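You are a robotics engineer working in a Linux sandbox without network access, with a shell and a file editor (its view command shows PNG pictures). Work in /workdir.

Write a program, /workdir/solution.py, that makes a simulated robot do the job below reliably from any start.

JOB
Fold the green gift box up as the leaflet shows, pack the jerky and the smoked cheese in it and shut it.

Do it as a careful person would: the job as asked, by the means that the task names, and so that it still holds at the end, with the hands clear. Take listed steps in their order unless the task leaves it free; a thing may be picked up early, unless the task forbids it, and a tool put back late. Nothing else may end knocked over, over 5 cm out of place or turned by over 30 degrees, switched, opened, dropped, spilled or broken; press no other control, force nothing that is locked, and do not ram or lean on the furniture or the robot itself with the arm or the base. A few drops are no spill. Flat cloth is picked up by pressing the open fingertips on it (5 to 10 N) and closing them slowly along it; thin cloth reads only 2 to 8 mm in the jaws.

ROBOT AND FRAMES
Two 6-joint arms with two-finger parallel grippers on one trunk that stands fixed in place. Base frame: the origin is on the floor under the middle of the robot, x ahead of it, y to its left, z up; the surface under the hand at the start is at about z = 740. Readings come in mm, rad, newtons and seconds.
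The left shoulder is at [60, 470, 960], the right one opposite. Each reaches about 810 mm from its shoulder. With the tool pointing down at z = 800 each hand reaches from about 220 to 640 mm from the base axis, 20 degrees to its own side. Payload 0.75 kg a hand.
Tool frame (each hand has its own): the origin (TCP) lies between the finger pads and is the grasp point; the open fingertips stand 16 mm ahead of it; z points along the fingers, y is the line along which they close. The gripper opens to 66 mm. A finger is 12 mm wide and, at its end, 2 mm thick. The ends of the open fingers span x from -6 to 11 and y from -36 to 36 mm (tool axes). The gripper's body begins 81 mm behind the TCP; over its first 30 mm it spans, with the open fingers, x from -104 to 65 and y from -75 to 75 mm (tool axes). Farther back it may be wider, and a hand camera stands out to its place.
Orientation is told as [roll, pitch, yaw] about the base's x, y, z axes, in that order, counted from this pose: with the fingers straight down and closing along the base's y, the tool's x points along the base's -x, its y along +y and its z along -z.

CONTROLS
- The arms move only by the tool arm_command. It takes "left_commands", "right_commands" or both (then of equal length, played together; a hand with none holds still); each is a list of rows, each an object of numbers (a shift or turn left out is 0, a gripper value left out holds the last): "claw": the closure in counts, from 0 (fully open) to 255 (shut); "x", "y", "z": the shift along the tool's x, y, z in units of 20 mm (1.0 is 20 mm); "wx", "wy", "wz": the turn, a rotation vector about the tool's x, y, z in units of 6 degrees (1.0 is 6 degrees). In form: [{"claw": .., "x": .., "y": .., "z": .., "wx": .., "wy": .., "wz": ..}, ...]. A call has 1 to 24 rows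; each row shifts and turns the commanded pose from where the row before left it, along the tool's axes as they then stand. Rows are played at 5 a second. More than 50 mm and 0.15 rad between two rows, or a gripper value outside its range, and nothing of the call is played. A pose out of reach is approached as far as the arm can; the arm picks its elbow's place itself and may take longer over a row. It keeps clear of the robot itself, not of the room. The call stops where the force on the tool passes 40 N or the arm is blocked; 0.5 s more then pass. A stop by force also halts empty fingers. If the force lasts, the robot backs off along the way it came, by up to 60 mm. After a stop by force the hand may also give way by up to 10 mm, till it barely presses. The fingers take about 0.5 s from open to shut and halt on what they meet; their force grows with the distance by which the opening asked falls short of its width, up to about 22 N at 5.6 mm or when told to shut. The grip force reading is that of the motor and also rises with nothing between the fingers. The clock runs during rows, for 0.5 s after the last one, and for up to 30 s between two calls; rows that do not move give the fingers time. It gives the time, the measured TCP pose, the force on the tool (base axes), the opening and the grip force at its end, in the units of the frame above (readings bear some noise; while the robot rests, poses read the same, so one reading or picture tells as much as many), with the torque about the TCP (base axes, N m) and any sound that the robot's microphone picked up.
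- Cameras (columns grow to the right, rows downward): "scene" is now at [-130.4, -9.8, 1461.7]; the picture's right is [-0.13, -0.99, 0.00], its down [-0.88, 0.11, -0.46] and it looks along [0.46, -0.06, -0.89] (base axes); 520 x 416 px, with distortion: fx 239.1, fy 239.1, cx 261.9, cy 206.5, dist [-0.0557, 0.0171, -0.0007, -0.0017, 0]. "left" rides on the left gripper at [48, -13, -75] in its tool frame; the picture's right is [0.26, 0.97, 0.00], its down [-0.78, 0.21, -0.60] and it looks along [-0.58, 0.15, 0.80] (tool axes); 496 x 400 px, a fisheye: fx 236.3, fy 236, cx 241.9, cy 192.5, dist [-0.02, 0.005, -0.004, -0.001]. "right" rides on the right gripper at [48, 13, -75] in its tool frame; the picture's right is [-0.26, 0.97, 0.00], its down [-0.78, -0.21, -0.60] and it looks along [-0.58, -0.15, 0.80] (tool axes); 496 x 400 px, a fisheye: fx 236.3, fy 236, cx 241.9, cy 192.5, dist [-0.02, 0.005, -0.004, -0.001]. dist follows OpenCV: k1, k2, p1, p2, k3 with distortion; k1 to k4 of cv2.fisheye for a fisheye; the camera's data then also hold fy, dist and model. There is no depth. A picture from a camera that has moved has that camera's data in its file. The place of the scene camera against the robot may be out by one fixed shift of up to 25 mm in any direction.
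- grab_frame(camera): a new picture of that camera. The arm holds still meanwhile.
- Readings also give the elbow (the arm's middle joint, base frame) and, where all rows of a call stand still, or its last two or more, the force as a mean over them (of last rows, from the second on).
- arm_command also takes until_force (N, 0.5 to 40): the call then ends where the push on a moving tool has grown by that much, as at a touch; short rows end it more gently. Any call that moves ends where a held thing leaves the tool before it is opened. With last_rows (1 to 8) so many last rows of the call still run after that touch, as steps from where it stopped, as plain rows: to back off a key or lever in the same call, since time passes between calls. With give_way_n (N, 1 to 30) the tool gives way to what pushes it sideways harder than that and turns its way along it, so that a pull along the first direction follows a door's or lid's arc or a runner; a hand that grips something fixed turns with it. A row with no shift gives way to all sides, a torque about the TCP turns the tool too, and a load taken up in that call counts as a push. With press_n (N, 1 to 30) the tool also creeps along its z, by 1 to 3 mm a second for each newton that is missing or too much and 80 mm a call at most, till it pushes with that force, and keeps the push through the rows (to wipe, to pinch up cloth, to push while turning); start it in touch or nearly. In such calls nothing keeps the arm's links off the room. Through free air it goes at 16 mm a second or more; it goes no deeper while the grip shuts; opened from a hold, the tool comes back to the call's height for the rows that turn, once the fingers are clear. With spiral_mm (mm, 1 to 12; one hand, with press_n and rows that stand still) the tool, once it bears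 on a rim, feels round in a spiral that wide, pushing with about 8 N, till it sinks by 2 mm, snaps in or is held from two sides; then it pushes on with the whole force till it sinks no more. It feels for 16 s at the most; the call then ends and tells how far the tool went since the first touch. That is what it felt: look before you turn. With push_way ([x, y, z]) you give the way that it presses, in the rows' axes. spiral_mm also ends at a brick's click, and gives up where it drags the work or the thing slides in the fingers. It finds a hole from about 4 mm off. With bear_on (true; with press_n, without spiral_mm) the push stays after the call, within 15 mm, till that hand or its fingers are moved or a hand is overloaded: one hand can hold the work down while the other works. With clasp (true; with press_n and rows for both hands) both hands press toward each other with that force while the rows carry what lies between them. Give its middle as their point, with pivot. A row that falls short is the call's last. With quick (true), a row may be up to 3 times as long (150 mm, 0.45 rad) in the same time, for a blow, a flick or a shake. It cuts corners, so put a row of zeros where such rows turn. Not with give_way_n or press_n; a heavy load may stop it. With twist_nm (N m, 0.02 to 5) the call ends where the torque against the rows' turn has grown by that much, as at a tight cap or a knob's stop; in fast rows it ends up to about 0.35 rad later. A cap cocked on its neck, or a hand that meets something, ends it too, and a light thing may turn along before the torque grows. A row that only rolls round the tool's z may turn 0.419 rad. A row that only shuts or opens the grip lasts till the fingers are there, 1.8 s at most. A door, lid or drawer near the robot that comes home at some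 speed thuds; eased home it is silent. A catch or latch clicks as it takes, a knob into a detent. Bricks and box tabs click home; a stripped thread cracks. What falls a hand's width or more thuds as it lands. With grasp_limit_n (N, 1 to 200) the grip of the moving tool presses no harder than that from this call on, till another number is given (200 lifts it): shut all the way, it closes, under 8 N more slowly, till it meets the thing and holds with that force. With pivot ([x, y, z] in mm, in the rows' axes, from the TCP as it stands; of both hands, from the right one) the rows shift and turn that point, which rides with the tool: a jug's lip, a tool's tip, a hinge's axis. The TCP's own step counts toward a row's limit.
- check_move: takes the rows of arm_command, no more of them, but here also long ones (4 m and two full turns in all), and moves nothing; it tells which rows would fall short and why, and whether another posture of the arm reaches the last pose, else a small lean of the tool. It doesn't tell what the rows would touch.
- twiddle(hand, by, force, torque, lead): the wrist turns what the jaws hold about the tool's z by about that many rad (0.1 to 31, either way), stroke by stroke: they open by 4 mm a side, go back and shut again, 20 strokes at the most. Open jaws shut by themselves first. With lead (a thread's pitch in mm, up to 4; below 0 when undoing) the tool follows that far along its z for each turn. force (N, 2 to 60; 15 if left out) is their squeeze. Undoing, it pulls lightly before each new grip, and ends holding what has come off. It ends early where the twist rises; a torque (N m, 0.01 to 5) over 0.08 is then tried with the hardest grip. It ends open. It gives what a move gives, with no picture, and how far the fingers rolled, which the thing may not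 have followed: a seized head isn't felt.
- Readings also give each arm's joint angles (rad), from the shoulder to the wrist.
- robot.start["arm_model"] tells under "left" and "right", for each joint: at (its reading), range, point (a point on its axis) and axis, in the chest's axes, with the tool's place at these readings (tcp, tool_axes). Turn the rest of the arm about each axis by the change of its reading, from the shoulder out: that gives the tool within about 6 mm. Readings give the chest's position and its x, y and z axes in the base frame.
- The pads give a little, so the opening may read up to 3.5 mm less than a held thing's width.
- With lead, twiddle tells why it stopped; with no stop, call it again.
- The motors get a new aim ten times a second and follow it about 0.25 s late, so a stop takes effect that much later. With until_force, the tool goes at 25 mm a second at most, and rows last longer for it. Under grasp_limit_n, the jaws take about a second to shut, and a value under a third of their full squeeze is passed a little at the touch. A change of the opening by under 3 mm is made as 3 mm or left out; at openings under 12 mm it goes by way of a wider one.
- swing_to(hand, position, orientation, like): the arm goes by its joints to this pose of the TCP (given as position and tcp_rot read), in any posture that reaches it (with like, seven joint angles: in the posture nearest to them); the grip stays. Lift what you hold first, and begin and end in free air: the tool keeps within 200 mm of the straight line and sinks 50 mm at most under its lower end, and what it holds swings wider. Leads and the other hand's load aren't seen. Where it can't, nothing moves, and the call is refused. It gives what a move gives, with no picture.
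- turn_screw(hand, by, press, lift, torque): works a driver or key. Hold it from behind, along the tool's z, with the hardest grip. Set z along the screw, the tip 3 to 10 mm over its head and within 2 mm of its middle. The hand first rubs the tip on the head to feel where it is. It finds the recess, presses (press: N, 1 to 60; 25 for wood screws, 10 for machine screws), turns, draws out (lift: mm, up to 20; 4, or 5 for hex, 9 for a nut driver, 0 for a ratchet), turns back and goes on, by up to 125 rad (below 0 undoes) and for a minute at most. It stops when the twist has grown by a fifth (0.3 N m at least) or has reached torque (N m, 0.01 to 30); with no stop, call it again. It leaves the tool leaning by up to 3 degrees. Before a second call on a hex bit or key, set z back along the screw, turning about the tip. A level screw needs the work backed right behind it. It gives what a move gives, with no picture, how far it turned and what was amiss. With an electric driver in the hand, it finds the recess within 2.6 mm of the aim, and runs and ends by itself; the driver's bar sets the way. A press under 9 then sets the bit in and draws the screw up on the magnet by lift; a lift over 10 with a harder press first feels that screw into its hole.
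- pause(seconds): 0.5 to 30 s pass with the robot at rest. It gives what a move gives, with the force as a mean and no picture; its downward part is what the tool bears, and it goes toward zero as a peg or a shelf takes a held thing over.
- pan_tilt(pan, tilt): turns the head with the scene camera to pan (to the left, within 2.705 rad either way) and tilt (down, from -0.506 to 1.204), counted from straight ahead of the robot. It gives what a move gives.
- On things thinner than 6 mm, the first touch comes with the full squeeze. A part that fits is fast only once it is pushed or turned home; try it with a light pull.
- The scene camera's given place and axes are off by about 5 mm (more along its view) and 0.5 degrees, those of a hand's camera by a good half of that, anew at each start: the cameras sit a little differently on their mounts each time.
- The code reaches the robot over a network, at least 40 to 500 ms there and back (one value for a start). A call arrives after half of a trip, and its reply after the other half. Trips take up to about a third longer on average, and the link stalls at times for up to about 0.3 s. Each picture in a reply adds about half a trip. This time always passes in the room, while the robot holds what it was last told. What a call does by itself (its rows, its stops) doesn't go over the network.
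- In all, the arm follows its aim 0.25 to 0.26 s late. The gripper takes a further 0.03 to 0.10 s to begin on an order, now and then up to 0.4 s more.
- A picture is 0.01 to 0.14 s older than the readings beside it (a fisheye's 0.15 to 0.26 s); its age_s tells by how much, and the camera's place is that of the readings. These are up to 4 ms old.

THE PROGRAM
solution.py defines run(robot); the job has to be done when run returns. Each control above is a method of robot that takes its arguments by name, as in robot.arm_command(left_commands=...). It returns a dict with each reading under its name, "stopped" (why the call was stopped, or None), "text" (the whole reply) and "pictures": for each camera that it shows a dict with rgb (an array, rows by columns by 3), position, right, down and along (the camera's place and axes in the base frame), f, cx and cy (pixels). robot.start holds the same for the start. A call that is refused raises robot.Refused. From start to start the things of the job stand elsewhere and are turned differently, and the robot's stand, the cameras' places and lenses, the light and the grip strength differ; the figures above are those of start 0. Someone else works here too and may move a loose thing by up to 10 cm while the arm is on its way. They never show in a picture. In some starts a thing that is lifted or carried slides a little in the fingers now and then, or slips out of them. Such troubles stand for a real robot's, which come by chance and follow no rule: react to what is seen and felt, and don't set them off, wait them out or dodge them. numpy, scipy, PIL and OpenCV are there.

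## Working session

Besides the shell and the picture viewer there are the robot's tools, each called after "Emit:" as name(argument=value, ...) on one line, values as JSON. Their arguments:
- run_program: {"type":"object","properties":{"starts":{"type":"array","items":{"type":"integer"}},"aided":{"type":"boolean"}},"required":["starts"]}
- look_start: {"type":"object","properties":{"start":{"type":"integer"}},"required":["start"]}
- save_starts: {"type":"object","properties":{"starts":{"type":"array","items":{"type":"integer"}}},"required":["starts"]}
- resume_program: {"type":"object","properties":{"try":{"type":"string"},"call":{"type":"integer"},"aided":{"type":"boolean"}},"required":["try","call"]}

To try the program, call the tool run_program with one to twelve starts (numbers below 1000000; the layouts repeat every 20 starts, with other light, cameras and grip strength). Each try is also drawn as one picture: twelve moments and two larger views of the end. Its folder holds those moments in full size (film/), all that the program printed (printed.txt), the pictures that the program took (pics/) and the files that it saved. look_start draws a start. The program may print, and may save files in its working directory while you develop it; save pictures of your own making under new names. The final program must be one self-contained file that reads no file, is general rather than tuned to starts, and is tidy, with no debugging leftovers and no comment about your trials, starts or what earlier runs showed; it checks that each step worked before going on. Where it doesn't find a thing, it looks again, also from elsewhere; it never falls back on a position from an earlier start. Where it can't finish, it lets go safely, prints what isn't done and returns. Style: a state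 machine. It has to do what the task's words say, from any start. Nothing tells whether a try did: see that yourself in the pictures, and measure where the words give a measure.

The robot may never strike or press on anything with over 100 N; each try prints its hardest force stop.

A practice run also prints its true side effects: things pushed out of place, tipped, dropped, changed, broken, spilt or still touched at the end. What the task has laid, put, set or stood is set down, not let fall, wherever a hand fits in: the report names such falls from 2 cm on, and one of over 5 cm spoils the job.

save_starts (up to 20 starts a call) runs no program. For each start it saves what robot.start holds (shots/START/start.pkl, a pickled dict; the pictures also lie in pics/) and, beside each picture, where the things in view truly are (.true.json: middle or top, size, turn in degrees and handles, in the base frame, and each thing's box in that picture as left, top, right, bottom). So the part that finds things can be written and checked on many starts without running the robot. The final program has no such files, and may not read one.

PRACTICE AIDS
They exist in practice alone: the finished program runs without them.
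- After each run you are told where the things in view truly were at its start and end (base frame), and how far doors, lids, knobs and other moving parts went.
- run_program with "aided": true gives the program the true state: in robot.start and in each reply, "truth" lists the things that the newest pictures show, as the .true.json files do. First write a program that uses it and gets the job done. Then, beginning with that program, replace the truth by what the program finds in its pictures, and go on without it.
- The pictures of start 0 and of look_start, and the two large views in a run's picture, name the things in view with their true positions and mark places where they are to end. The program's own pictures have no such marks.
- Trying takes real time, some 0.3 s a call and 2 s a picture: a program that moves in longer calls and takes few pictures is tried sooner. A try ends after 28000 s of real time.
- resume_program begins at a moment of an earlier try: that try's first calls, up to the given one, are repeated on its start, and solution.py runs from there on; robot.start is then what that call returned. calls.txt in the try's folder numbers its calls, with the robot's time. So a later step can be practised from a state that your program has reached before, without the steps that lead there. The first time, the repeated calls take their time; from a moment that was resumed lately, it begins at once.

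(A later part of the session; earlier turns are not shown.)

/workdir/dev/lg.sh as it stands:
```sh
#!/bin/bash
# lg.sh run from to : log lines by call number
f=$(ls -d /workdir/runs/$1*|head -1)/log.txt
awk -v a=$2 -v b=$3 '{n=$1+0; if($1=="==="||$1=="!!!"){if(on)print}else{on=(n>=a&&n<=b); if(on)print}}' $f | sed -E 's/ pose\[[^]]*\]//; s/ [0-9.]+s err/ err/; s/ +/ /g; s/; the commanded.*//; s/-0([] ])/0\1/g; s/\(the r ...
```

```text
truly, at the end (base frame, mm): green gift box middle [359.0, -11.0, 741.0], turned -2.0 degrees; smoked cheese middle [389.0, -2.0, 754.0], turned -92.0 degrees; green gift box wall top middle [357.0, -89.0, 795.0], turned to 87.6 degrees (shut 90.0, open 0.0); green gift box front wall middle [357.0, -92.0, 768.0], turned to 89.5 degrees (shut 90.0, open 0.0); green gift box inner wall middle [357.0, -85.0, 769.0], turned to 91.6 degrees (shut 90.0, open 0.0); green gift box lid flap middle [357.0, -81.0, 771.0], turned to 87.0 degrees (shut 90.0, open 0.0); breaker points middle [433.0, -513.0, 748.0], turned -90.0 degrees; condenser middle [508.0, -513.0, 748.0], turned -90.0 degrees; green gift box lid middle [359.0, -3.0, 794.0], turned to 92.7 degrees (shut 90.0, open 0.0); green gift box left side middle [272.0, -8.0, 768.0], turned to 89.4 degrees (shut 90.0, open 0.0); green gift box left lid wing middle [276.0, -4.0, 774.0], turned to 88.0 degrees (shut 90.0, open 0.0); green gift box right lid wing middle [441.0, -9.0, 774.0], turned to 88.2 degrees (shut 90.0, open 0.0); green gift box right side middle [445.0, -13.0, 768.0], turned to 89.4 degrees (shut 90.0, open 0.0); breaker plate middle [459.0, -610.0, 749.0], turned -90.0 degrees; green gift box left back ear middle [303.0, 69.0, 768.0], turned to 89.5 degrees (shut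 90.0, open 0.0); green gift box back wall middle [361.0, 72.0, 768.0], turned to 87.6 degrees (shut 90.0, open 0.0)
truly, parts that move: green gift box left back ear turns from 90 (shut) to 0 (open) degrees: 0 at the start, -70 to 161.4 on the way, 89.5 at the end; green gift box back wall turns from 90 (shut) to 0 (open) degrees: -0 at the start, -1.8 to 90.5 on the way, 87.6 at the end; green gift box left side turns from 90 (shut) to 0 (open) degrees: -0 at the start, -0 to 158.4 on the way, 89.4 at the end; green gift box left front ear turns from 90 (shut) to 0 (open) degrees: -0 at the start, -70 to 145.7 on the way, 89.6 at the end; green gift box left lid wing turns from 90 (shut) to 0 (open) degrees: 0 at the start, 0 to 145.8 on the way, 88 at the end; green gift box lid turns from 90 (shut) to 0 (open) degrees: 0 at the start, -19.2 to 93.1 on the way, 92.7 at the end; green gift box inner wall turns from 90 (shut) to 0 (open) degrees: -0 at the start, -0 to 128.1 on the way, 91.6 at the end; green gift box wall top turns from 90 (shut) to 0 (open) degrees: -0 at the start, -4.3 to 88.8 on the way, 87.6 at the end
The box is folded, packed and shut.

start 55: the program ran to its end; ended at 1240 s after 676 calls; force stops 0; side effects: none; picture: runs/065_start55/film.png
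truly, at the start (base frame, mm): green gift box middle [317.0, 232.0, 741.0], turned 26.0 degrees; jerky middle [321.0, -73.0, 750.0], turned 23.0 degrees; green gift box inside top [316.0, 233.0, 743.0], turned 26.0 degrees; smoked cheese middle [520.0, -81.0, 751.0], turned 135.0 degrees; green gift box right side middle [418.0, 282.0, 741.0], turned to -0.0 degrees (shut 90.0, open 0.0); green gift box back wall middle [269.0, 329.0, 741.0], turned to -0.0 degrees (shut 90.0, open 0.0); green gift box right back ear middle [371.0, 378.0, 741.0], turned to 0.0 degrees (shut 90.0, open 0.0); green gift box inner wall middle [391.0, 81.0, 741.0], turned to -0.0 degrees (shut 90.0, open 0.0); green gift box front wall middle [364.0, 135.0, 741.0], turned to -0.0 degrees (shut 90.0, open 0.0); green gift box right front ear middle [465.0, 185.0, 741.0], turned to -0.0 degrees (shut 90.0, open 0.0); green gift box left front ear middle [263.0, 85.0, 741.0], turned to -0.0 degrees (shut 90.0, open 0.0); green gift box wall top middle [378.0, 108.0, 741.0], turned to -0.0 degrees (shut 90.0, open 0.0); green gift box left side middle [215.0, 182.0, 741.0], turned to -0.0 degrees (shut 90.0, open 0.0); green gift box left back ear middle [168.0, 278.0, 741.0], turned to 0.0 degrees (shut 90.0, open 0.0); green gift box lid middle [223.0, 421.0, 741.0], turned to -0.0 degrees (shut 90.0, open 0.0); green gift box right lid wing middle [314.0, 469.0, 741.0], turned to 0.0 degrees (shut 90.0, open 0.0)
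truly, at the end (base frame, mm): green gift box middle [355.0, -4.0, 741.0], turned -1.0 degrees; smoked cheese middle [386.0, 0.0, 754.0], turned -91.0 degrees; breaker points middle [383.0, -363.0, 748.0], turned -90.0 degrees; condenser middle [458.0, -363.0, 748.0], turned -90.0 degrees; breaker plate middle [409.0, -460.0, 749.0], turned -90.0 degrees; green gift box wall top middle [354.0, -82.0, 795.0], turned to 88.3 degrees (shut 90.0, open 0.0); green gift box front wall middle [354.0, -86.0, 768.0], turned to 89.5 degrees (shut 90.0, open 0.0); green gift box inner wall middle [354.0, -78.0, 769.0], turned to 91.0 degrees (shut 90.0, open 0.0); green gift box lid flap middle [354.0, -74.0, 772.0], turned to 87.2 degrees (shut 90.0, open 0.0); green gift box lid middle [355.0, 3.0, 794.0], turned to 92.6 degrees (shut 90.0, open 0.0); green gift box left side middle [268.0, -3.0, 768.0], turned to 89.4 degrees (shut 90.0, open 0.0); green gift box left lid wing middle [272.0, 1.0, 774.0], turned to 88.0 degrees (shut 90.0, open 0.0); green gift box right lid wing middle [437.0, -1.0, 774.0], turned to 88.0 degrees (shut 90.0, open 0.0); green gift box right side middle [441.0, -5.0, 768.0], turned to 89.4 degrees (shut 90.0, open 0.0); green gift box left back ear middle [298.0, 75.0, 768.0], turned to 89.5 degrees (shut 90.0, open 0.0); gift box leaflet middle [653.0, 329.0, 873.0], turned -91.0 degrees
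truly, parts that move: green gift box right side turns from 90 (shut) to 0 (open) degrees: -0 at the start, -0 to 157.8 on the way, 89.4 at the end; green gift box back wall turns from 90 (shut) to 0 (open) degrees: -0 at the start, -1.8 to 90.5 on the way, 87.6 at the end; green gift box right back ear turns from 90 (shut) to 0 (open) degrees: 0 at the start, -67.7 to 162.5 on the way, 89.5 at the end; green gift box inner wall turns from 90 (shut) to 0 (open) degrees: -0 at the start, -1.5 to 124.3 on the way, 91 at the end; green gift box front wall turns from 90 (shut) to 0 (open) degrees: -0 at the start, -4.4 to 90.6 on the way, 89.5 at the end; green gift box right front ear turns from 90 (shut) to 0 (open) degrees: -0 at the start, -67.8 to 145.9 on the way, 89.6 at the end; green gift box left front ear turns from 90 (shut) to 0 (open) degrees: -0 at the start, -52.8 to 145.5 on the way, 89.6 at the end; green gift box wall top turns from 90 (shut) to 0 (open) degrees: -0 at the start, -0 to 89.6 on the way, 88.3 at the end
@ 103 make_room: the move was stopped: stopped in row 3 (right hand): the held thing left the tool; the commanded pose is now the measured one
@ 122 make_room: the move was stopped: stopped in row 3 (right hand): the held thing left the tool; the commanded pose is now the measured one
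The box is folded, packed and shut.
```

```bash
cd /workdir; grep -n "^===" runs/065_start58/log.txt | head -12; dev/lg.sh 065_start58 150 250 190
```

```text
1:=== find_blank () call 0 t=0
7:=== calibrate ('right',) call 5 t=7
23:=== calibrate ('left',) call 27 t=48
46:=== lay_out () call 56 t=110
76:=== make_room () call 92 t=166
82:=== loosen_inner_wall () call 97 t=177
101:=== raise_side (1,) call 117 t=213
139:=== raise_side (-1,) call 160 t=292
222:=== raise_side (-1,) call 252 t=458
288:=== raise_side (-1,) call 324 t=593
367:=== raise_side (-1,) call 409 t=752
433:=== raise_side (-1,) call 481 t=887
150 raise_side:1214 l[71 50 40] e[1 0 1] F[1 -1 3] o66 box[7 -1 1 0 0]
151 sweep_side:1186 l[49 50 39] e[-6 0 -1] F[7 -3 -5] o66 box[7 -1 1 0 0] Rs=100
152 sweep_side:1187 l[17 49 25] e[0 -1 6] F[6 1 17] o66 box[7 -1 1 0 0] Rs=148 RFe=-30 RBe=-30
154 sweep_side:1190 l[67 50 68] e[-2 0 0] F[-3 0 -5] o66 box[7 -1 1 0 0] Rs=91
155 look:966 l[54 48 96] e[-3 -2 1] F[9 -6 -3] o66 box[7 -1 1 0 0]
157 LOOK left True n159 s0.95 err[-6.7 2.6 -0.4] Rs=91~0/91
158 raise_side:1221 r[4 -64 7] e[-1 2 4] F[-1 -1 3] o0 box[8 -2 2 0 0]
159 raise_side:1221 r[5 -63 64] e[1 3 1] F[8 11 -6] o0 box[8 -2 2 0 0]
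160 raise_side:1222 r[1 -221 83] e[1 4 0] F[7 7 -5] o0 box[8 -2 2 0 0]
=== raise_side (-1,) call 160 t=292
161 look:966 l[-48 89 149] e[2 -1 -1] F[6 -5 -2] o66 box[8 -2 2 0 0]
163 LOOK left True n225 s0.98 err[-6.5 2.8 0.1]
164 look:966 l[4 202 92] e[1 2 2] F[-1 -1 3] o66 box[6 -3 2 0 0]
166 LOOK left True n214 s0.91 err[-6.2 1.6 0. ]
167 set_finger_on_blank:1046 l[2 201 57] e[-1 1 4] F[2 1 3] o50 box[6 -2 2 0 0]
168 set_finger_on_blank:1047 l[1 202 21] e[-2 2 4] F[3 1 4] o26 box[6 -2 2 0 0]
169 set_finger_on_blank:1047 l[0 202 3] e[-3 2 0] F[-1 1 4] o0 box[6 -2 2 0 0]
170 set_finger_on_blank:1047 l[0 202 3] e[-3 2 0] F[-4 2 9] o0 box[6 -2 1 0 0]
171 look:966 r[-10 -109 89] e[-2 1 -1] F[-6 -11 1] o66 box[6 -2 2 0 0]
173 LOOK right True n219 s0.96 err[-6.9 1.4 -0. ]
174 set_finger_on_blank:1046 r[-8 -108 58] e[0 2 0] F[1 2 4] o0 box[7 -2 2 0 0]
175 set_finger_on_blank:1047 r[-8 -110 21] e[0 0 -1] F[0 1 2] o0 box[7 -2 2 0 0]
176 set_finger_on_blank:1047 r[-9 -109 8] e[-1 1 0] F[-5 -7 6] o0 box[7 -2 2 0 0]
177 set_finger_on_blank:1047 r[-8 -109 8] e[-1 1 0] F[6 11 6] o0 box[7 -2 1 0 0]
178 drag_blank:1079 l[387 373 3] e[-3 1 0] F[-6 0 8] o0 r[386 57 8] e[5 -4 1] F[-5 -9 4] o0 box[393 166 2 2 0]
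179 drag_blank:1080 l[387 373 113] e[-3 1 0] F[-2 -1 -5] o0 r[384 59 119] e[3 -2 1] F[0 -1 -5] o0 box[393 165 2 2 0]
180 rest:959 r[310 -320 200] e[0 0 0] F[6 4 0] o66 box[393 165 2 2 0]
181 look:966 l[-50 92 150] e[0 2 0] F[-1 3 -4] o66 box[4 -5 2 2 0]
183 LOOK left True n219 s0.97 err[-6.7 3.1 0. ]
184 raise_side:1197 l[-70 59 108] e[0 1 2] F[1 -1 3] o66 box[7 -3 2 0 0]
185 raise_side:1197 l[-78 51 96] e[-1 1 1] F[0 2 3] o66 box[7 -3 2 0 0]
186 raise_side:1198 r[-2 -66 69] e[-2 -1 -1] F[-8 -11 2] o0 box[7 -3 2 0 0]
187 raise_side:1199 r[0 -64 17] e[0 1 0] F[-7 -8 5] o0 box[7 -3 2 0 0]
188 raise_side:1199 r[0 -63 7] e[0 2 4] F[-8 -9 8] o0 box[7 -1 1 0 0]
189 raise_side:1199 r[-1 -65 6] e[-1 0 3] F[-1 -2 18] o0 box[6 -3 1 0 0]
190 look:966 l[-77 49 95] e[-1 -1 0] F[2 -2 3] o66 box[6 -3 1 0 0]
192 LOOK left True n171 s0.99 err[-6.6 1.8 -0.1] Ls=-1~2/0
193 raise_side:1207 l[-110 49 55] e[2 -1 0] F[1 -1 2] o66 box[6 -2 1 0 0]
194 lever_up:1153 l[-110 50 18] e[2 0 2] F[3 -1 3] o66 box[6 -2 1 0 0]
195 lever_up:1153 l[-111 51 5] e[1 1 3] F[1 -1 4] o66 box[6 -2 1 0 0]
196 lever_up:1153 l[-113 53 2] e[0 3 0] F[-1 1 11] o66 box[6 -2 1 0 0]
197 lever_up:1154 l[-110 53 2] e[-1 3 0] F[-1 3 12] o56 box[6 -2 1 0 0]
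198 lever_up:1157 l[-105 54 7] e[1 4 -8] F[-1 2 3] o5 box[6 -2 1 0 0]
199 lever_up:1158 l[-114 51 17] e[-4 1 1] F[1 -2 2] o65 box[6 -3 1 0 0]
200 lever_up:1160 l[-112 50 11] e[1 0 1] F[5 -6 -5] o66 box[6 -3 1 0 0]
201 lever_up:1153 l[-112 51 3] e[0 1 1] F[0 0 3] o66 box[6 -3 1 0 0]
202 lever_up:1153 l[-113 52 1] e[-1 2 0] F[-1 0 13] o66 box[6 -3 1 0 0]
203 lever_up:1154 l[-110 53 2] e[-1 3 0] F[-4 2 14] o56 box[6 -3 1 0 0]
204 lever_up:1157 l[-101 52 11] e[1 2 -8] F[-4 3 3] o12 box[6 -3 1 0 0]
205 lever_up:1158 l[-112 52 23] e[-5 2 1] F[0 -2 3] o64 box[7 -3 1 -1 0]
206 lever_up:1160 l[-112 50 12] e[1 0 2] F[5 -6 -6] o66 box[7 -3 1 -1 0]
207 sweep_side:1186 l[-47 53 44] e[8 3 4] F[-8 5 2] o66 box[7 -3 1 -1 0]
208 sweep_side:1187 l[-12 57 19] e[7 7 -3] F[-6 4 3] o66 box[7 -3 1 -1 0]
210 sweep_side:1190 l[-69 52 70] e[0 2 2] F[7 -6 -4] o66 box[7 -3 1 -1 0]
211 look:966 l[-57 54 95] e[-1 4 0] F[-1 -1 -5] o66 box[7 -3 1 -1 0]
213 LOOK left True n163 s0.92 err[-7.2 2.3 0.7] Ls=51~2/0 LFe=-20~10/0 LBe=-5~1/0
214 raise_side:1214 l[-98 50 30] e[-1 0 3] F[2 -1 3] o66 box[7 -3 1 -1 0]
215 sweep_side:1186 l[-47 53 44] e[8 3 4] F[-6 5 2] o66 box[7 -3 1 -1 0]
216 sweep_side:1187 l[-11 58 17] e[6 8 -2] F[-8 5 2] o66 box[7 -3 1 -1 0]
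218 sweep_side:1190 l[-70 51 69] e[0 1 1] F[6 -5 -4] o66 box[7 -3 1 -1 0]
219 look:966 l[-54 50 96] e[2 0 1] F[-1 0 -6] o66 box[7 -3 1 -1 0]
221 LOOK left True n171 s0.98 err[-7.1 2.3 0.6] Ls=-0~2/0 LFe=-20~10/0
222 raise_side:1207 l[-112 50 57] e[0 0 2] F[2 -2 3] o66 box[7 -2 1 -1 0]
223 lever_up:1153 l[-111 51 18] e[1 1 2] F[2 -1 2] o66 box[7 -2 1 -1 0]
224 lever_up:1153 l[-112 50 4] e[0 0 2] F[2 0 3] o66 box[7 -2 1 -1 0]
225 lever_up:1153 l[-114 52 1] e[-1 2 0] F[2 0 10] o66 box[7 -2 1 -1 0]
226 lever_up:1154 l[-111 53 2] e[-1 3 0] F[-1 0 10] o54 box[7 -2 1 -1 0]
227 lever_up:1157 l[-108 54 7] e[-2 4 -7] F[-6 5 3] o17 box[7 -2 1 -1 0]
228 lever_up:1158 l[-116 50 17] e[-6 0 0] F[0 -3 2] o65 box[7 -2 1 -1 0]
229 lever_up:1160 l[-113 50 12] e[0 0 2] F[5 -5 -4] o66 box[7 -2 1 -1 0]
230 lever_up:1153 l[-113 50 4] e[0 0 2] F[1 0 4] o66 box[7 -2 1 -1 0]
231 lever_up:1153 l[-114 52 2] e[-2 2 0] F[1 -2 13] o66 box[7 -2 1 -1 0]
232 lever_up:1154 l[-112 52 1] e[-3 2 -1] F[1 0 13] o51 box[7 -2 1 -1 0]
233 lever_up:1157 l[-103 51 10] e[-1 1 -10] F[-8 3 4] o0 box[7 -2 1 -1 0]
234 lever_up:1158 l[-112 50 23] e[-6 0 1] F[4 -4 0] o65 box[7 -2 1 -1 0]
235 lever_up:1160 l[-114 48 12] e[-1 -2 3] F[4 -6 -4] o66 box[7 -2 1 -1 0]
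236 sweep_side:1186 l[-49 52 45] e[6 2 4] F[-7 4 1] o66 box[7 -2 1 -1 0]
237 sweep_side:1187 l[-12 56 14] e[5 6 -3] F[-6 4 3] o66 box[7 -2 1 -1 0]
239 sweep_side:1190 l[-69 50 70] e[0 0 2] F[5 -5 -4] o66 box[7 -2 1 -1 0]
240 look:966 l[-57 50 98] e[-1 0 3] F[1 -3 -5] o66 box[7 -2 1 -1 0]
242 LOOK left True n179 s0.99 err[-7. 2.2 0.5] Ls=-0~2/0 LFe=-20~10/0
243 raise_side:1221 r[1 -62 7] e[0 2 4] F[3 4 0] o0 box[8 0 2 0 0]
244 raise_side:1221 r[0 -63 62] e[0 1 -1] F[10 12 -5] o0 box[8 0 2 0 0]
245 raise_side:1222 r[2 -224 82] e[2 1 -1] F[7 7 -5] o0 box[8 0 2 0 0]
!!! TROUBLE a side stands at only 0 degrees
246 draw_back:946 r[0 -223 121] e[0 2 -2] F[0 -1 -6] o0 box[8 0 2 0 0]
247 let_go:938 box[8 0 2 0 0]
248 rest:959 r[310 -321 197] e[0 -1 -3] F[6 4 1] o66 box[394 166 2 1 0]
249 draw_back:949 l[-55 49 100] e[2 -1 5] F[2 -1 -2] o66 box[8 0 2 0 0]
250 draw_back:951 l[-58 51 157] e[-1 1 2] F[0 0 -5] o66 box[8 0 2 0 0]
```

```bash
cd /workdir && for s in 47 49 51 52 54 56 44 59 48 55; do echo == $s; awk '/=== raise_side \(-1/{f=1} /=== fold_ears/{f=0} f' runs/065_start$s/log.txt | grep -E "lever_up:(1153|1154|1157)|LOOK left" | sed -n '/lever_up/,$p' | awk '/1153/{l=$0;next} {if(l)print l; l=""; print}' | cut -c1-130 | head -7; done
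```

```text
== 47
215 lever_up:1153 l[-113 51 2] e[-1 1 -0] F[2 -3 13] o66 box[6 -2 1 0 0]
216 lever_up:1154 l[-110 52 2] e[-1 2 -0] F[0 1 12] o58 box[5 -2 1 0 0]
217 lever_up:1157 l[-107 52 15] e[-1 2 -0] F[-6 6 19] o56 box[5 -2 1 0 0] Ls=28
221 lever_up:1153 l[-114 52 2] e[-1 2 0] F[0 0 13] o66 box[6 -3 1 0 0]
222 lever_up:1154 l[-110 52 2] e[-1 2 0] F[-1 0 14] o56 box[6 -3 1 0 0]
223 lever_up:1157 l[-105 53 19] e[-3 3 -0] F[-8 8 21] o52 box[6 -3 1 0 0] Ls=49
232 LOOK left True n180 s0.98 1.0s pose[383.  169.9   1.6] err[-7.   2.9  0.6] RFe=-32~0/-24 Ls=86~1/86
== 49
246 lever_up:1153 l[-114 50 2] e[-2 0 -0] F[0 -1 16] o65 box[-1 2 1 0 0]
247 lever_up:1154 l[-110 51 2] e[-1 1 -0] F[-1 1 16] o57 box[-1 2 1 0 0]
248 lever_up:1157 l[-101 51 10] e[5 1 -5] F[-2 2 4] o32 box[-1 1 1 0 0] Ls=7
252 lever_up:1153 l[-112 51 1] e[1 1 -0] F[-1 1 15] o66 box[0 0 1 -1 0]
253 lever_up:1154 l[-108 51 2] e[1 1 -0] F[-2 1 14] o57 box[0 0 1 -1 0]
254 lever_up:1157 l[-104 51 18] e[-2 1 -1] F[-12 10 23] o52 box[0 0 1 -1 0] Ls=45
263 LOOK left True n145 s0.97 0.5s pose[393.7 165.5  -4.1] err[ 0.7 -2.5 -0.1] I=19~1/15 Ls=79~1/80 LFe=-20~10/-0
== 51
189 lever_up:1153 l[-115 52 2] e[-2 2 0] F[-2 2 14] o66 box[-6 1 1 0 0]
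190 lever_up:1154 l[-111 52 2] e[-2 2 0] F[-1 2 18] o58 box[-7 1 1 0 0]
191 lever_up:1157 l[-108 52 15] e[-1 2 -0] F[-10 9 22] o56 box[-6 1 1 0 0] Ls=28
195 lever_up:1153 l[-113 50 2] e[0 0 0] F[-2 2 14] o66 box[-6 0 1 0 0]
196 lever_up:1154 l[-110 50 2] e[-1 0 0] F[-3 2 15] o58 box[-6 0 1 0 0]
197 lever_up:1157 l[-102 51 20] e[0 1 0] F[-11 10 25] o55 box[-6 0 1 0 0] Ls=51
206 LOOK left True n178 s0.97 0.7s pose[386.6 175.2  -3. ] err[ 5.6 -0.8 -0. ] I=19~1/12 Ls=85~1/84 LFe=-20~10/-14
== 52
265 lever_up:1153 l[-113 51 3] e[-1 1 1] F[-1 1 15] o65 box[-2 2 1 1 0]
266 lever_up:1154 l[-110 51 3] e[0 1 1] F[1 -1 17] o58 box[-2 2 1 1 0]
267 lever_up:1157 l[-103 51 14] e[3 1 -1] F[-1 4 16] o48 box[-2 2 1 1 0] Ls=8
271 lever_up:1153 l[-113 52 3] e[0 2 1] F[-2 2 15] o66 box[-2 2 1 1 0]
272 lever_up:1154 l[-109 52 3] e[0 2 1] F[0 -2 18] o58 box[-2 2 1 1 0]
273 lever_up:1157 l[-103 52 20] e[-1 2 1] F[-10 10 26] o54 box[-2 2 1 1 0] Ls=49
282 LOOK left True n191 s0.97 1.2s pose[384.9 171.5   1.5] err[-0.1 -1.5  0.5] Ls=86~1/86
== 54
234 lever_up:1153 l[-112 51 2] e[1 1 -0] F[-1 0 15] o66 box[-8 5 1 1 0]
235 lever_up:1154 l[-109 51 2] e[1 1 -0] F[-2 3 16] o59 box[-8 5 1 1 0]
236 lever_up:1157 l[-106 51 15] e[0 1 0] F[-9 7 20] o57 box[-8 4 1 1 0] Ls=28
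240 lever_up:1153 l[-111 51 2] e[1 1 0] F[2 -2 13] o66 box[-8 4 1 0 0]
241 lever_up:1154 l[-109 51 2] e[0 1 0] F[-2 3 16] o58 box[-8 4 1 0 0]
242 lever_up:1157 l[-102 50 19] e[0 0 0] F[-10 9 23] o54 box[-8 4 1 0 0] Ls=51
251 LOOK left True n176 s0.98 0.7s pose[391.  165.   -1.7] err[ 7.  -5.  -0.7] Ls=85~1/85 LFe=-20~10/-13
== 56
231 lever_up:1153 l[-113 51 2] e[0 1 0] F[1 0 13] o66 box[1 -3 1 0 0]
232 lever_up:1154 l[-111 51 2] e[-1 1 0] F[0 1 11] o57 box[1 -3 1 0 0]
233 lever_up:1157 l[-109 51 14] e[-3 1 -1] F[-8 6 17] o53 box[1 -3 1 0 0] Ls=27
237 lever_up:1153 l[-114 51 2] e[-1 1 0] F[0 -1 16] o66 box[2 -3 1 0 0]
238 lever_up:1154 l[-110 51 2] e[-1 1 0] F[0 0 14] o56 box[1 -3 1 0 0]
239 lever_up:1157 l[-107 51 18] e[-5 1 -1] F[-12 8 20] o50 box[2 -3 1 0 0] Ls=47
248 LOOK left True n190 s0.98 0.7s pose[392.2 166.   -1.5] err[-2.8  2.  -0.5] Ls=84~1/84 LFe=-20~10/-12
== 44
260 lever_up:1153 l[-112 50 2] e[1 0 0] F[3 -3 14] o66 box[0 -2 1 -1 0]
261 lever_up:1154 l[-110 50 2] e[0 0 0] F[-1 1 14] o60 box[0 -2 1 -1 0]
262 lever_up:1157 l[-101 50 11] e[5 0 -4] F[-1 2 7] o33 box[0 -2 1 -1 0] Ls=3
266 lever_up:1153 l[-113 49 2] e[-1 -1 0] F[-1 -1 14] o66 box[0 -3 1 -1 0]
267 lever_up:1154 l[-110 49 2] e[-1 -1 0] F[-2 2 14] o57 box[0 -3 1 -1 0]
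268 lever_up:1157 l[-107 49 19] e[-5 -1 -0] F[-8 6 20] o50 box[0 -3 1 -1 0] Ls=40
277 LOOK left True n149 s0.97 0.5s pose[398.9 168.1  -3.5] err[0.9 2.1 0.5] Ls=81~1/81 LFe=-20~10/-2
== 59
189 lever_up:1153 l[-115 51 2] e[-2 1 0] F[-1 1 12] o66 box[-1 1 1 0 0]
190 lever_up:1154 l[-111 52 2] e[-2 2 0] F[1 -1 10] o56 box[-2 1 1 0 0]
191 lever_up:1157 l[-104 51 11] e[3 1 -4] F[-3 4 10] o40 box[-2 1 1 0 0] Ls=6
195 lever_up:1153 l[-114 52 2] e[-1 2 0] F[1 -1 13] o66 box[-1 0 1 -1 0]
196 lever_up:1154 l[-111 51 2] e[-2 1 -0] F[-1 1 12] o56 box[-1 0 1 -1 0]
197 lever_up:1157 l[-106 52 19] e[-4 2 -1] F[-9 8 19] o50 box[-1 0 1 -1 0] Ls=44
206 LOOK left True n152 s0.98 0.7s pose[393.9 166.9  -2.4] err[ 1.9 -2.1  0.6] I=17~1/12 Ls=79~1/80 LFe=-20~10/-0
== 48
231 lever_up:1153 l[-113 50 2] e[0 0 0] F[1 -3 14] o66 box[-6 -2 1 0 0]
232 lever_up:1154 l[-110 51 2] e[0 1 0] F[-2 2 14] o59 box[-6 -2 1 0 0]
233 lever_up:1157 l[-106 52 15] e[0 2 -0] F[-7 7 19] o57 box[-6 -2 1 -1 0] Ls=28
237 lever_up:1153 l[-112 51 2] e[0 1 1] F[-1 2 13] o66 box[-6 -3 1 -1 0]
238 lever_up:1154 l[-109 51 2] e[0 1 0] F[-2 2 14] o57 box[-6 -3 1 -1 0]
239 lever_up:1157 l[-105 52 19] e[-3 2 -1] F[-9 10 21] o51 box[-6 -3 1 -1 0] Ls=49
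248 LOOK left True n180 s0.98 0.5s pose[392.6 166.4  -0.2] err[ 4.6  2.4 -0.2] Ls=85~1/84 LFe=-20~10/-14
== 55
339 lever_up:1153 l[-111 51 3] e[1 1 1] F[1 -1 15] o66 box[-8 -1 1 0 0]
340 lever_up:1154 l[-109 51 3] e[0 1 1] F[-2 2 13] o60 box[-8 -1 1 0 0]
341 lever_up:1157 l[-106 50 16] e[1 0 1] F[-8 6 19] o59 box[-8 -1 1 0 0] Ls=29
345 lever_up:1153 l[-111 50 2] e[1 0 1] F[-2 2 14] o66 box[-8 -1 1 -1 0]
346 lever_up:1154 l[-109 50 3] e[0 0 1] F[-3 2 15] o59 box[-8 -1 1 -1 0]
347 lever_up:1157 l[-102 50 20] e[0 0 1] F[-10 9 23] o54 box[-8 -1 1 -1 0] Ls=52
356 LOOK left True n183 s0.97 0.8s pose[393.8 166.7  -0.1] err[6.8 1.7 0.9] T=0~0/4 I=6~0/1 Ls=86~1/86 LFe=-20~10/-25
```

```bash
cd /workdir && for s in 50 58; do echo == $s; awk '/=== raise_side \(-1/{f=1} /=== fold_ears/{f=0} f' runs/065_start$s/log.txt | grep -E "===|lever_up:(1154|1157)|LOOK left.*Ls" | cut -c1-130 | head -48; done
```

```text
== 50
=== raise_side (-1,) call 174 t=321
206 LOOK left True n174 s0.99 0.9s pose[386.9 169.8   1.5] err[-0.1 -1.2  0.5] I=17~1/11 Ls=-0~2/0
211 lever_up:1154 l[-111 52 2] e[-2 2 0] F[0 1 11] o56 box[0 1 1 -1 0]
212 lever_up:1157 l[-103 51 10] e[3 1 -5] F[3 0 7] o31 box[0 1 1 -1 0]
217 lever_up:1154 l[-110 53 2] e[-1 3 -0] F[1 -1 12] o55 box[1 0 1 -2 0]
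218 lever_up:1157 l[-99 50 10] e[3 0 -9] F[-3 1 2] o14 box[1 0 1 -2 0]
227 LOOK left True n158 s0.90 2.1s pose[387.7 168.7   1.1] err[-0.3 -1.3  1.1] I=17~1/11 Ls=47~2/0 LFe=-20~10/0 LBe=-5~2/0
235 LOOK left True n158 s0.88 1.5s pose[387.9 168.4   0.9] err[-0.1 -1.6  0.9] I=17~1/11 Ls=48~2/0 LFe=-20~10/0 LBe=-5~1/0
243 LOOK left True n157 s0.89 1.5s pose[388.  168.3   0.8] err[-0.  -1.7  0.8] I=17~1/11 Ls=49~2/0 LFe=-20~10/0 LBe=-5~1/0
=== raise_side (-1,) call 253 t=471
256 LOOK left True n185 s0.82 0.5s pose[388.1 170.    0.6] err[-0.9 -1.   0.6] I=17~1/11? Ls=49~2/0 LFe=-20~10/0 LBe=-6~1/0
265 LOOK left True n157 s0.91 0.9s pose[389.1 170.1   0.7] err[ 0.1 -1.9  0.7] I=17~1/11 Ls=39~2/0 LFe=-20~10/0 LBe=-5~1/0
273 LOOK left True n153 s0.89 1.6s pose[389.2 170.1   0.7] err[ 0.2 -1.9  0.7] I=17~1/11 Ls=49~2/0 LFe=-20~10/0 LBe=-5~2/0
281 LOOK left True n155 s0.90 1.7s pose[389.2 170.    0.7] err[ 0.2 -2.   0.7] I=17~1/11 Ls=50~2/0 LFe=-20~10/0 LBe=-5~1/0
289 LOOK left True n153 s0.89 1.7s pose[389.2 170.    0.7] err[ 0.2 -2.   0.7] I=17~1/11 Ls=50~2/0 LFe=-20~10/0 LBe=-5~1/0
=== raise_side (-1,) call 299 t=564
302 LOOK left True n183 s0.82 0.5s pose[389.2 171.1   0.9] err[-0.8 -0.9  0.9] I=17~1/11? Ls=49~2/0 LFe=-20~10/0 LBe=-6~1/0
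311 LOOK left True n162 s0.92 0.9s pose[390.5 172.5   1. ] err[-0.5 -1.5  1. ] I=17~1/11 Ls=38~2/0 LFe=-20~10/0 LBe=-5~1/0
319 LOOK left True n157 s0.90 1.6s pose[390.7 172.3   1. ] err[-0.3 -1.7  1. ] I=17~1/11 Ls=49~2/0 LFe=-20~10/0 LBe=-5~2/0
327 LOOK left True n155 s0.89 1.6s pose[390.6 172.2   1. ] err[ 0.6 -1.8  1. ] I=17~1/11 Ls=50~2/0 LFe=-20~10/0 LBe=-5~1/0
335 LOOK left True n154 s0.89 1.7s pose[390.6 172.    1.1] err[ 0.6 -1.   1.1] I=17~1/11 Ls=50~2/0 LFe=-20~10/0 LBe=-5~1/0
=== raise_side (-1,) call 345 t=656
348 LOOK left True n184 s0.83 0.6s pose[390.8 173.1   1.2] err[-1.2 -0.9  0.2] I=17~1/11? Ls=50~2/0 LFe=-20~10/0 LBe=-6~1/0
357 LOOK left True n159 s0.91 0.8s pose[391.5 172.5   1.3] err[-0.5 -1.5  0.3] T=0~0/3 I=17~1/11 Ls=39~2/0 LFe=-20~10/0 LBe=-5~1/0
365 LOOK left True n154 s0.90 1.7s pose[391.4 172.2   1.3] err[ 0.4 -1.8  0.3] T=0~0/3 I=17~1/11 Ls=49~2/0 LFe=-20~10/0 LBe=-5~2/0
373 LOOK left True n154 s0.90 1.6s pose[391.4 172.1   1.3] err[ 0.4 -1.9  0.3] T=0~0/3 I=17~1/11 Ls=50~2/0 LFe=-20~10/0 LBe=-5~2/0
381 LOOK left True n156 s0.90 1.5s pose[391.4 172.    1.3] err[ 0.4 -2.   0.3] T=0~0/3 I=17~1/11 Ls=49~2/0 LFe=-20~10/0 LBe=-5~1/0
=== raise_side (-1,) call 391 t=749
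394 LOOK left True n185 s0.82 0.5s pose[391.5 173.4   1.4] err[-0.5 -0.6  0.4] T=0~0/3? I=17~1/11? Ls=49~2/0 LFe=-20~10/0 LBe=-6~1
403 LOOK left True n161 s0.91 0.7s pose[392.4 174.2   1.5] err[-0.6 -1.8  0.5] T=0~0/3 I=17~1/11 Ls=39~2/0 LFe=-20~10/0 LBe=-5~1/0
411 LOOK left True n160 s0.90 1.3s pose[392.1 173.9   1.5] err[ 0.1 -1.1  0.5] T=0~0/3 I=17~1/11 Ls=48~2/0 LFe=-20~10/0 LBe=-5~2/0
419 LOOK left True n160 s0.91 1.4s pose[392.1 173.7   1.5] err[ 0.1 -1.3  0.5] T=0~0/3 I=17~1/11 Ls=49~2/0 LFe=-20~10/0 LBe=-5~1/0
427 LOOK left True n156 s0.90 1.5s pose[392.1 173.6   1.5] err[ 0.1 -1.4  0.5] T=0~0/3 I=17~1/11 Ls=49~2/0 LFe=-20~10/0 LBe=-5~1/0
=== raise_side (-1,) call 437 t=840
440 LOOK left True n184 s0.82 0.4s pose[391.9 174.7   1.6] err[-1.1 -1.3  0.6] T=0~0/3? I=17~1/11? Ls=49~2/0 LFe=-20~10/0 LBe=-6~1
449 LOOK left True n167 s0.97 0.9s pose[394.4 176.1   2. ] err[ 1.4 -0.9  1. ] T=0~0/3 I=17~1/11 RBe=-36~0/-32 Ls=4~2/0 LFe=-20~10
454 lever_up:1154 l[-111 52 2] e[-2 2 -0] F[-1 2 12] o58 box[-1 1 1 -1 0]
455 lever_up:1157 l[-108 52 15] e[-2 2 -0] F[-6 7 20] o56 box[-1 1 1 -1 0] Ls=28
460 lever_up:1154 l[-111 52 2] e[-2 2 -0] F[0 1 14] o56 box[-1 1 1 -1 0]
461 lever_up:1157 l[-106 51 19] e[-4 1 -1] F[-12 9 22] o51 box[-1 0 1 -1 0] Ls=48
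470 LOOK left True n171 s0.98 0.6s pose[399.4 172.9  -2.1] err[-0.6 -1.1  0.9] T=0~0/3 I=17~1/11 Ls=82~1/83 LFe=-20~10/-9
478 LOOK left True n155 s0.93 0.8s pose[399.6 172.4  -2.1] err[-0.4 -1.6  0.9] T=0~0/3 I=17~1/11 Ls=92~1/92 LFe=-20~10/-36 LBe=-16
== 58
=== raise_side (-1,) call 160 t=292
192 LOOK left True n171 s0.99 0.9s pose[385.4 166.8   1.9] err[-6.6  1.8 -0.1] Ls=-1~2/0
197 lever_up:1154 l[-110 53 2] e[-1 3 0] F[-1 3 12] o56 box[6 -2 1 0 0]
198 lever_up:1157 l[-105 54 7] e[1 4 -8] F[-1 2 3] o5 box[6 -2 1 0 0]
203 lever_up:1154 l[-110 53 2] e[-1 3 -0] F[-4 2 14] o56 box[6 -3 1 0 0]
204 lever_up:1157 l[-101 52 11] e[1 2 -8] F[-4 3 3] o12 box[6 -3 1 0 0]
213 LOOK left True n163 s0.92 0.7s pose[385.8 166.3   1.7] err[-7.2  2.3  0.7] Ls=51~2/0 LFe=-20~10/0 LBe=-5~1/0
221 LOOK left True n171 s0.98 1.5s pose[385.9 166.3   1.6] err[-7.1  2.3  0.6] Ls=-0~2/0 LFe=-20~10/0
226 lever_up:1154 l[-111 53 2] e[-1 3 -0] F[-1 0 10] o54 box[7 -2 1 -1 0]
227 lever_up:1157 l[-108 54 7] e[-2 4 -7] F[-6 5 3] o17 box[7 -2 1 -1 0]
232 lever_up:1154 l[-112 52 1] e[-3 2 -1] F[1 0 13] o51 box[7 -2 1 -1 0]
233 lever_up:1157 l[-103 51 10] e[-1 1 -10] F[-8 3 4] o0 box[7 -2 1 -1 0]
242 LOOK left True n179 s0.99 1.6s pose[386.  166.2   1.5] err[-7.   2.2  0.5] Ls=-0~2/0 LFe=-20~10/0
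=== raise_side (-1,) call 252 t=458
264 LOOK left True n173 s0.99 1.1s pose[387.1 167.1   1.2] err[-6.9  2.1  0.2] Ls=-2~2/0 LFe=-20~10/0
269 lever_up:1154 l[-111 53 2] e[-1 3 -0] F[-3 2 11] o55 box[7 -2 1 0 0]
270 lever_up:1157 l[-104 53 8] e[2 3 -7] F[0 0 3] o18 box[7 -2 1 0 0]
275 lever_up:1154 l[-110 54 2] e[-1 4 -0] F[-1 2 14] o53 box[8 -3 1 -1 0]
276 lever_up:1157 l[-102 52 9] e[0 2 -10] F[-4 2 2] o3 box[8 -3 1 -1 0]
285 LOOK left True n178 s0.99 1.7s pose[387.6 166.4   0.7] err[-7.4  2.4  0.7] Ls=-0~2/0 LFe=-20~10/0
290 lever_up:1154 l[-112 54 2] e[-2 4 -0] F[-1 1 11] o51 box[7 -3 1 -1 0]
291 lever_up:1157 l[-109 55 7] e[-3 5 -8] F[-5 5 3] o9 box[7 -3 1 -1 0]
296 lever_up:1154 l[-110 54 2] e[-1 4 -0] F[0 -1 12] o52 box[8 -4 1 -1 0]
297 lever_up:1157 l[-103 54 10] e[-1 4 -9] F[-6 4 2] o0 box[8 -4 1 -1 0]
306 LOOK left True n159 s0.90 1.7s pose[388.1 165.9   0.5] err[-7.9  2.9  0.5] Ls=49~2/0 LFe=-20~10/0 LBe=-5~2/0
314 LOOK left True n163 s0.91 0.9s pose[388.4 165.7   0.3] err[-7.6  2.7  0.3] Ls=50~2/0 LFe=-20~10/0 LBe=-5~1/0
=== raise_side (-1,) call 324 t=593
327 LOOK left True n187 s0.81 0.6s pose[390.9 167.7   0. ] err[-7.1  2.7  0. ] Ls=50~2/0 LFe=-20~10/0 LBe=-6~1/0
336 LOOK left True n171 s0.99 0.8s pose[391.3 165.8   0.2] err[-5.7  1.8  0.2] Ls=4~2/0 LFe=-20~10/0 LBe=-5~1/0
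341 lever_up:1154 l[-111 52 2] e[-1 2 -0] F[2 -2 13] o56 box[6 -3 1 0 0]
342 lever_up:1157 l[-104 52 8] e[3 2 -7] F[-4 3 2] o23 box[6 -3 1 0 0]
347 lever_up:1154 l[-110 52 2] e[-1 2 -0] F[1 -1 14] o55 box[7 -4 1 -1 0]
348 lever_up:1157 l[-102 52 8] e[0 2 -11] F[-5 2 2] o0 box[7 -4 1 -1 0]
357 LOOK left True n176 s0.99 0.9s pose[391.2 164.8  -0.4] err[-6.8  2.8  0.6] Ls=1~2/0 LFe=-20~10/0
362 lever_up:1154 l[-111 52 2] e[-1 2 -0] F[0 0 13] o54 box[7 -3 1 -1 0]
363 lever_up:1157 l[-107 53 8] e[-1 3 -7] F[-3 3 4] o13 box[7 -3 1 -1 0]
368 lever_up:1154 l[-111 51 2] e[-2 1 -0] F[3 -3 12] o52 box[7 -4 1 -1 0]
369 lever_up:1157 l[-104 51 10] e[-2 1 -9] F[-5 3 4] o0 box[7 -4 1 -1 0]
378 LOOK left True n178 s0.99 1.9s pose[391.2 164.3  -0.7] err[-6.8  3.3  0.3] Ls=1~2/0 LFe=-20~10/0
383 lever_up:1154 l[-112 52 2] e[-3 2 -0] F[-1 1 11] o51 box[7 -3 1 0 0]
384 lever_up:1157 l[-110 53 8] e[-4 3 -7] F[-4 4 3] o8 box[7 -3 1 0 0]
389 lever_up:1154 l[-112 52 2] e[-3 2 -0] F[-1 1 10] o52 box[7 -3 1 0 0]
390 lever_up:1157 l[-104 50 11] e[-2 0 -8] F[-5 3 3] o0 box[7 -3 1 0 0]
399 LOOK left True n174 s0.99 1.3s pose[391.3 163.9  -0.9] err[-6.7  2.9  1.1] Ls=1~2/0 LFe=-20~10/0
=== raise_side (-1,) call 409 t=752
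421 LOOK left True n171 s0.99 0.8s pose[392.9 166.1  -1.3] err[-7.1  2.1 -0.3] Ls=-1~2/0 LFe=-20~10/0
426 lever_up:1154 l[-111 51 2] e[-2 1 -0] F[1 -1 11] o54 box[6 -2 1 0 0]
427 lever_up:1157 l[-107 53 8] e[-1 3 -7] F[-4 2 4] o18 box[6 -2 1 0 0]
```

```bash
cd /workdir && for s in 47 49 50 51 52 54 56 58 44 59 48 55; do echo == $s; awk '/=== loosen/{f=1} /=== raise_side \(-1/{f=0} f' runs/065_start$s/log.txt | grep -E "lever_up:(1154|1157)" | sed -E 's/^[0-9 ]+lever_up:115//; s/ box\[[^]]*\]//' | paste - - | cut -c1-150 | head -4; done
```

```text
== 47
4 l[2 -163 2] e[2 -1 -0] F[1 -2 15] o56	7 l[0 -160 18] e[0 -2 1] F[4 -6 13] o54 T=13 I=21
4 l[0 -161 2] e[0 2 -0] F[3 -5 17] o49	7 l[1 -155 21] e[1 -2 0] F[-3 2 19] o48 T=5 I=42
4 l[110 49 1] e[0 -1 -1] F[5 -3 16] o60	7 l[101 48 12] e[-6 -2 -3] F[-3 -2 13] o40 Rs=4
4 l[110 49 2] e[1 -1 -0] F[6 -4 15] o58	7 l[107 49 19] e[5 -1 0] F[7 -1 6] o49 Rs=41
== 49
4 l[3 -162 2] e[3 0 0] F[9 -11 15] o59	7 l[1 -159 17] e[1 -1 0] F[9 -8 12] o53 T=16 I=18
4 l[0 -159 2] e[0 3 -0] F[-6 7 16] o50	7 l[0 -153 21] e[0 0 -0] F[1 0 15] o48 T=8 I=38
4 l[109 50 1] e[0 0 -1] F[5 -3 15] o61	7 l[97 49 8] e[-10 -1 -7] F[-3 -3 9] o26 Rs=6
4 l[107 50 1] e[-2 0 -1] F[5 -2 18] o53	7 l[103 49 18] e[1 -1 -1] F[3 -2 12] o50 Rs=43
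== 50
4 l[0 -161 1] e[0 2 -1] F[2 -6 16] o59	7 l[-1 -158 17] e[-1 -1 -0] F[8 -9 11] o54 T=18 I=16
4 l[0 -159 1] e[0 3 -1] F[-1 2 17] o54	7 l[0 -152 21] e[0 1 1] F[1 0 15] o52 T=16 I=31
4 l[110 51 2] e[0 1 -0] F[8 -4 17] o61	7 l[102 52 12] e[-4 2 -3] F[0 -2 13] o42 Rs=9
4 l[109 51 2] e[0 1 -0] F[4 -2 15] o57	7 l[106 52 19] e[4 2 -0] F[11 -6 5] o49 Rs=47
== 51
4 l[2 -163 3] e[2 -1 2] F[7 -9 17] o59	7 l[1 -160 19] e[1 -2 2] F[7 -8 14] o54 T=18 I=16
4 l[1 -161 3] e[1 2 1] F[4 -7 19] o52	7 l[1 -156 23] e[1 -3 2] F[2 -2 15] o48 T=11 I=33
4 l[109 51 2] e[0 1 0] F[8 -4 16] o60	7 l[108 54 14] e[2 4 -1] F[9 -5 8] o51 Rs=26
4 l[107 51 2] e[-2 1 -0] F[5 -3 18] o55	7 l[104 50 19] e[2 0 -0] F[6 -3 10] o49 Rs=48
== 52
4 l[1 -164 4] e[1 -1 2] F[-2 3 16] o57	7 l[-1 -160 19] e[-1 -2 2] F[5 -6 15] o54 T=15 I=19
4 l[0 -159 3] e[0 3 1] F[2 -5 19] o52	7 l[0 -154 22] e[0 -1 2] F[-2 1 13] o48 T=8 I=38
4 l[111 50 2] e[1 0 0] F[4 -2 17] o59	7 l[97 50 10] e[-9 0 -5] F[-7 0 16] o29 Rs=6
4 l[108 50 2] e[0 0 0] F[0 0 19] o57	7 l[107 50 20] e[5 0 1] F[5 -1 9] o50 Rs=43
== 54
4 l[2 -162 2] e[2 0 0] F[7 -9 18] o57	7 l[1 -159 18] e[1 -2 1] F[7 -8 12] o54 T=14 I=20
4 l[1 -160 2] e[1 3 -0] F[4 -6 20] o53	7 l[1 -155 22] e[1 -2 1] F[0 0 12] o48 T=8 I=41
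4 l[110 50 2] e[0 0 0] F[4 -2 17] o60	7 l[109 51 16] e[2 1 1] F[8 -5 8] o55 Rs=28
4 l[108 50 2] e[-1 0 0] F[1 -1 19] o57	7 l[106 49 20] e[4 -1 0] F[6 -3 11] o49 Rs=47
== 56
4 l[1 -163 2] e[1 -1 -0] F[7 -10 16] o58	7 l[-2 -154 12] e[-2 3 -5] F[2 -1 13] o35
4 l[0 -160 1] e[0 2 -1] F[0 0 18] o53	7 l[0 -155 21] e[0 -2 1] F[4 -5 12] o48 T=10 I=34
4 l[110 50 1] e[1 0 -0] F[7 -3 16] o60	7 l[98 52 9] e[-8 2 -6] F[-2 -3 11] o28 Rs=8
4 l[107 49 1] e[-2 -1 -1] F[6 -3 16] o55	7 l[103 49 19] e[1 -1 -1] F[6 -4 9] o50 Rs=45
== 58
4 l[1 -162 2] e[1 0 -0] F[8 -10 18] o57	7 l[0 -158 17] e[0 -1 -0] F[7 -7 13] o54 T=14 I=20
4 l[0 -160 1] e[0 2 -1] F[7 -7 18] o52	7 l[0 -154 21] e[0 -1 -0] F[3 -3 12] o48 T=7 I=41
4 l[110 50 2] e[1 0 0] F[8 -4 18] o61	7 l[93 51 4] e[-14 1 -11] F[-4 -1 7] o0 Rs=7
4 l[108 50 2] e[-1 0 -0] F[2 -2 18] o54	7 l[104 50 19] e[2 0 -1] F[3 -3 13] o50 Rs=45
== 44
4 l[0 -163 2] e[1 0 0] F[4 -7 18] o57	7 l[-1 -159 18] e[-1 -2 1] F[6 -7 13] o53 T=13 I=21
4 l[0 -161 2] e[0 1 0] F[6 -8 17] o52	7 l[0 -156 22] e[0 -3 1] F[3 -3 14] o48 T=7 I=41
4 l[109 51 2] e[0 1 0] F[1 0 18] o60	7 l[97 50 10] e[-9 0 -5] F[-4 -2 13] o30 Rs=4
4 l[108 49 2] e[-1 -1 0] F[4 -3 17] o54	7 l[105 49 20] e[3 -1 0] F[1 -2 14] o50 Rs=41
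== 59
4 l[0 -163 2] e[0 0 -0] F[1 -1 18] o59	7 l[-3 -153 13] e[-3 4 -4] F[5 -2 12] o40
4 l[-1 -161 2] e[-1 1 0] F[5 -7 17] o51	7 l[0 -155 22] e[0 -2 1] F[0 -2 12] o49 T=10 I=33
4 l[109 53 1] e[0 3 -1] F[2 -1 16] o62	7 l[107 53 15] e[1 3 0] F[8 -4 8] o57 Rs=30
4 l[107 51 2] e[-2 1 -0] F[6 -3 15] o56	7 l[104 51 19] e[2 1 -0] F[9 -5 7] o49 Rs=49
== 48
4 l[0 -164 2] e[0 -1 0] F[7 -11 17] o58	7 l[-3 -150 9] e[-3 7 -8] F[0 1 10] o20
4 l[-1 -160 2] e[-1 2 0] F[-6 6 18] o53	7 l[-1 -156 21] e[-1 -2 0] F[3 -3 14] o48 T=7 I=36
4 l[109 49 1] e[0 -1 -1] F[7 -4 16] o61	7 l[94 50 6] e[-12 0 -9] F[-3 -1 9] o14 Rs=5
4 l[107 50 1] e[-2 0 -1] F[5 -4 16] o54	7 l[103 49 18] e[1 -1 -1] F[5 -4 10] o50 Rs=42
== 55
4 l[1 -162 2] e[1 1 0] F[4 -7 18] o60	7 l[0 -160 18] e[0 -2 1] F[2 -5 13] o54 T=19 I=15
4 l[1 -161 2] e[1 2 0] F[0 -1 19] o51	7 l[1 -146 9] e[1 7 -12] F[1 0 6] o11
4 l[110 50 2] e[1 0 -0] F[6 -3 16] o59	7 l[97 50 9] e[-9 0 -6] F[-4 0 14] o28 Rs=5
4 l[108 50 2] e[-1 0 -0] F[4 -2 18] o54	7 l[104 50 19] e[2 0 -1] F[4 -2 13] o50 Rs=43
```

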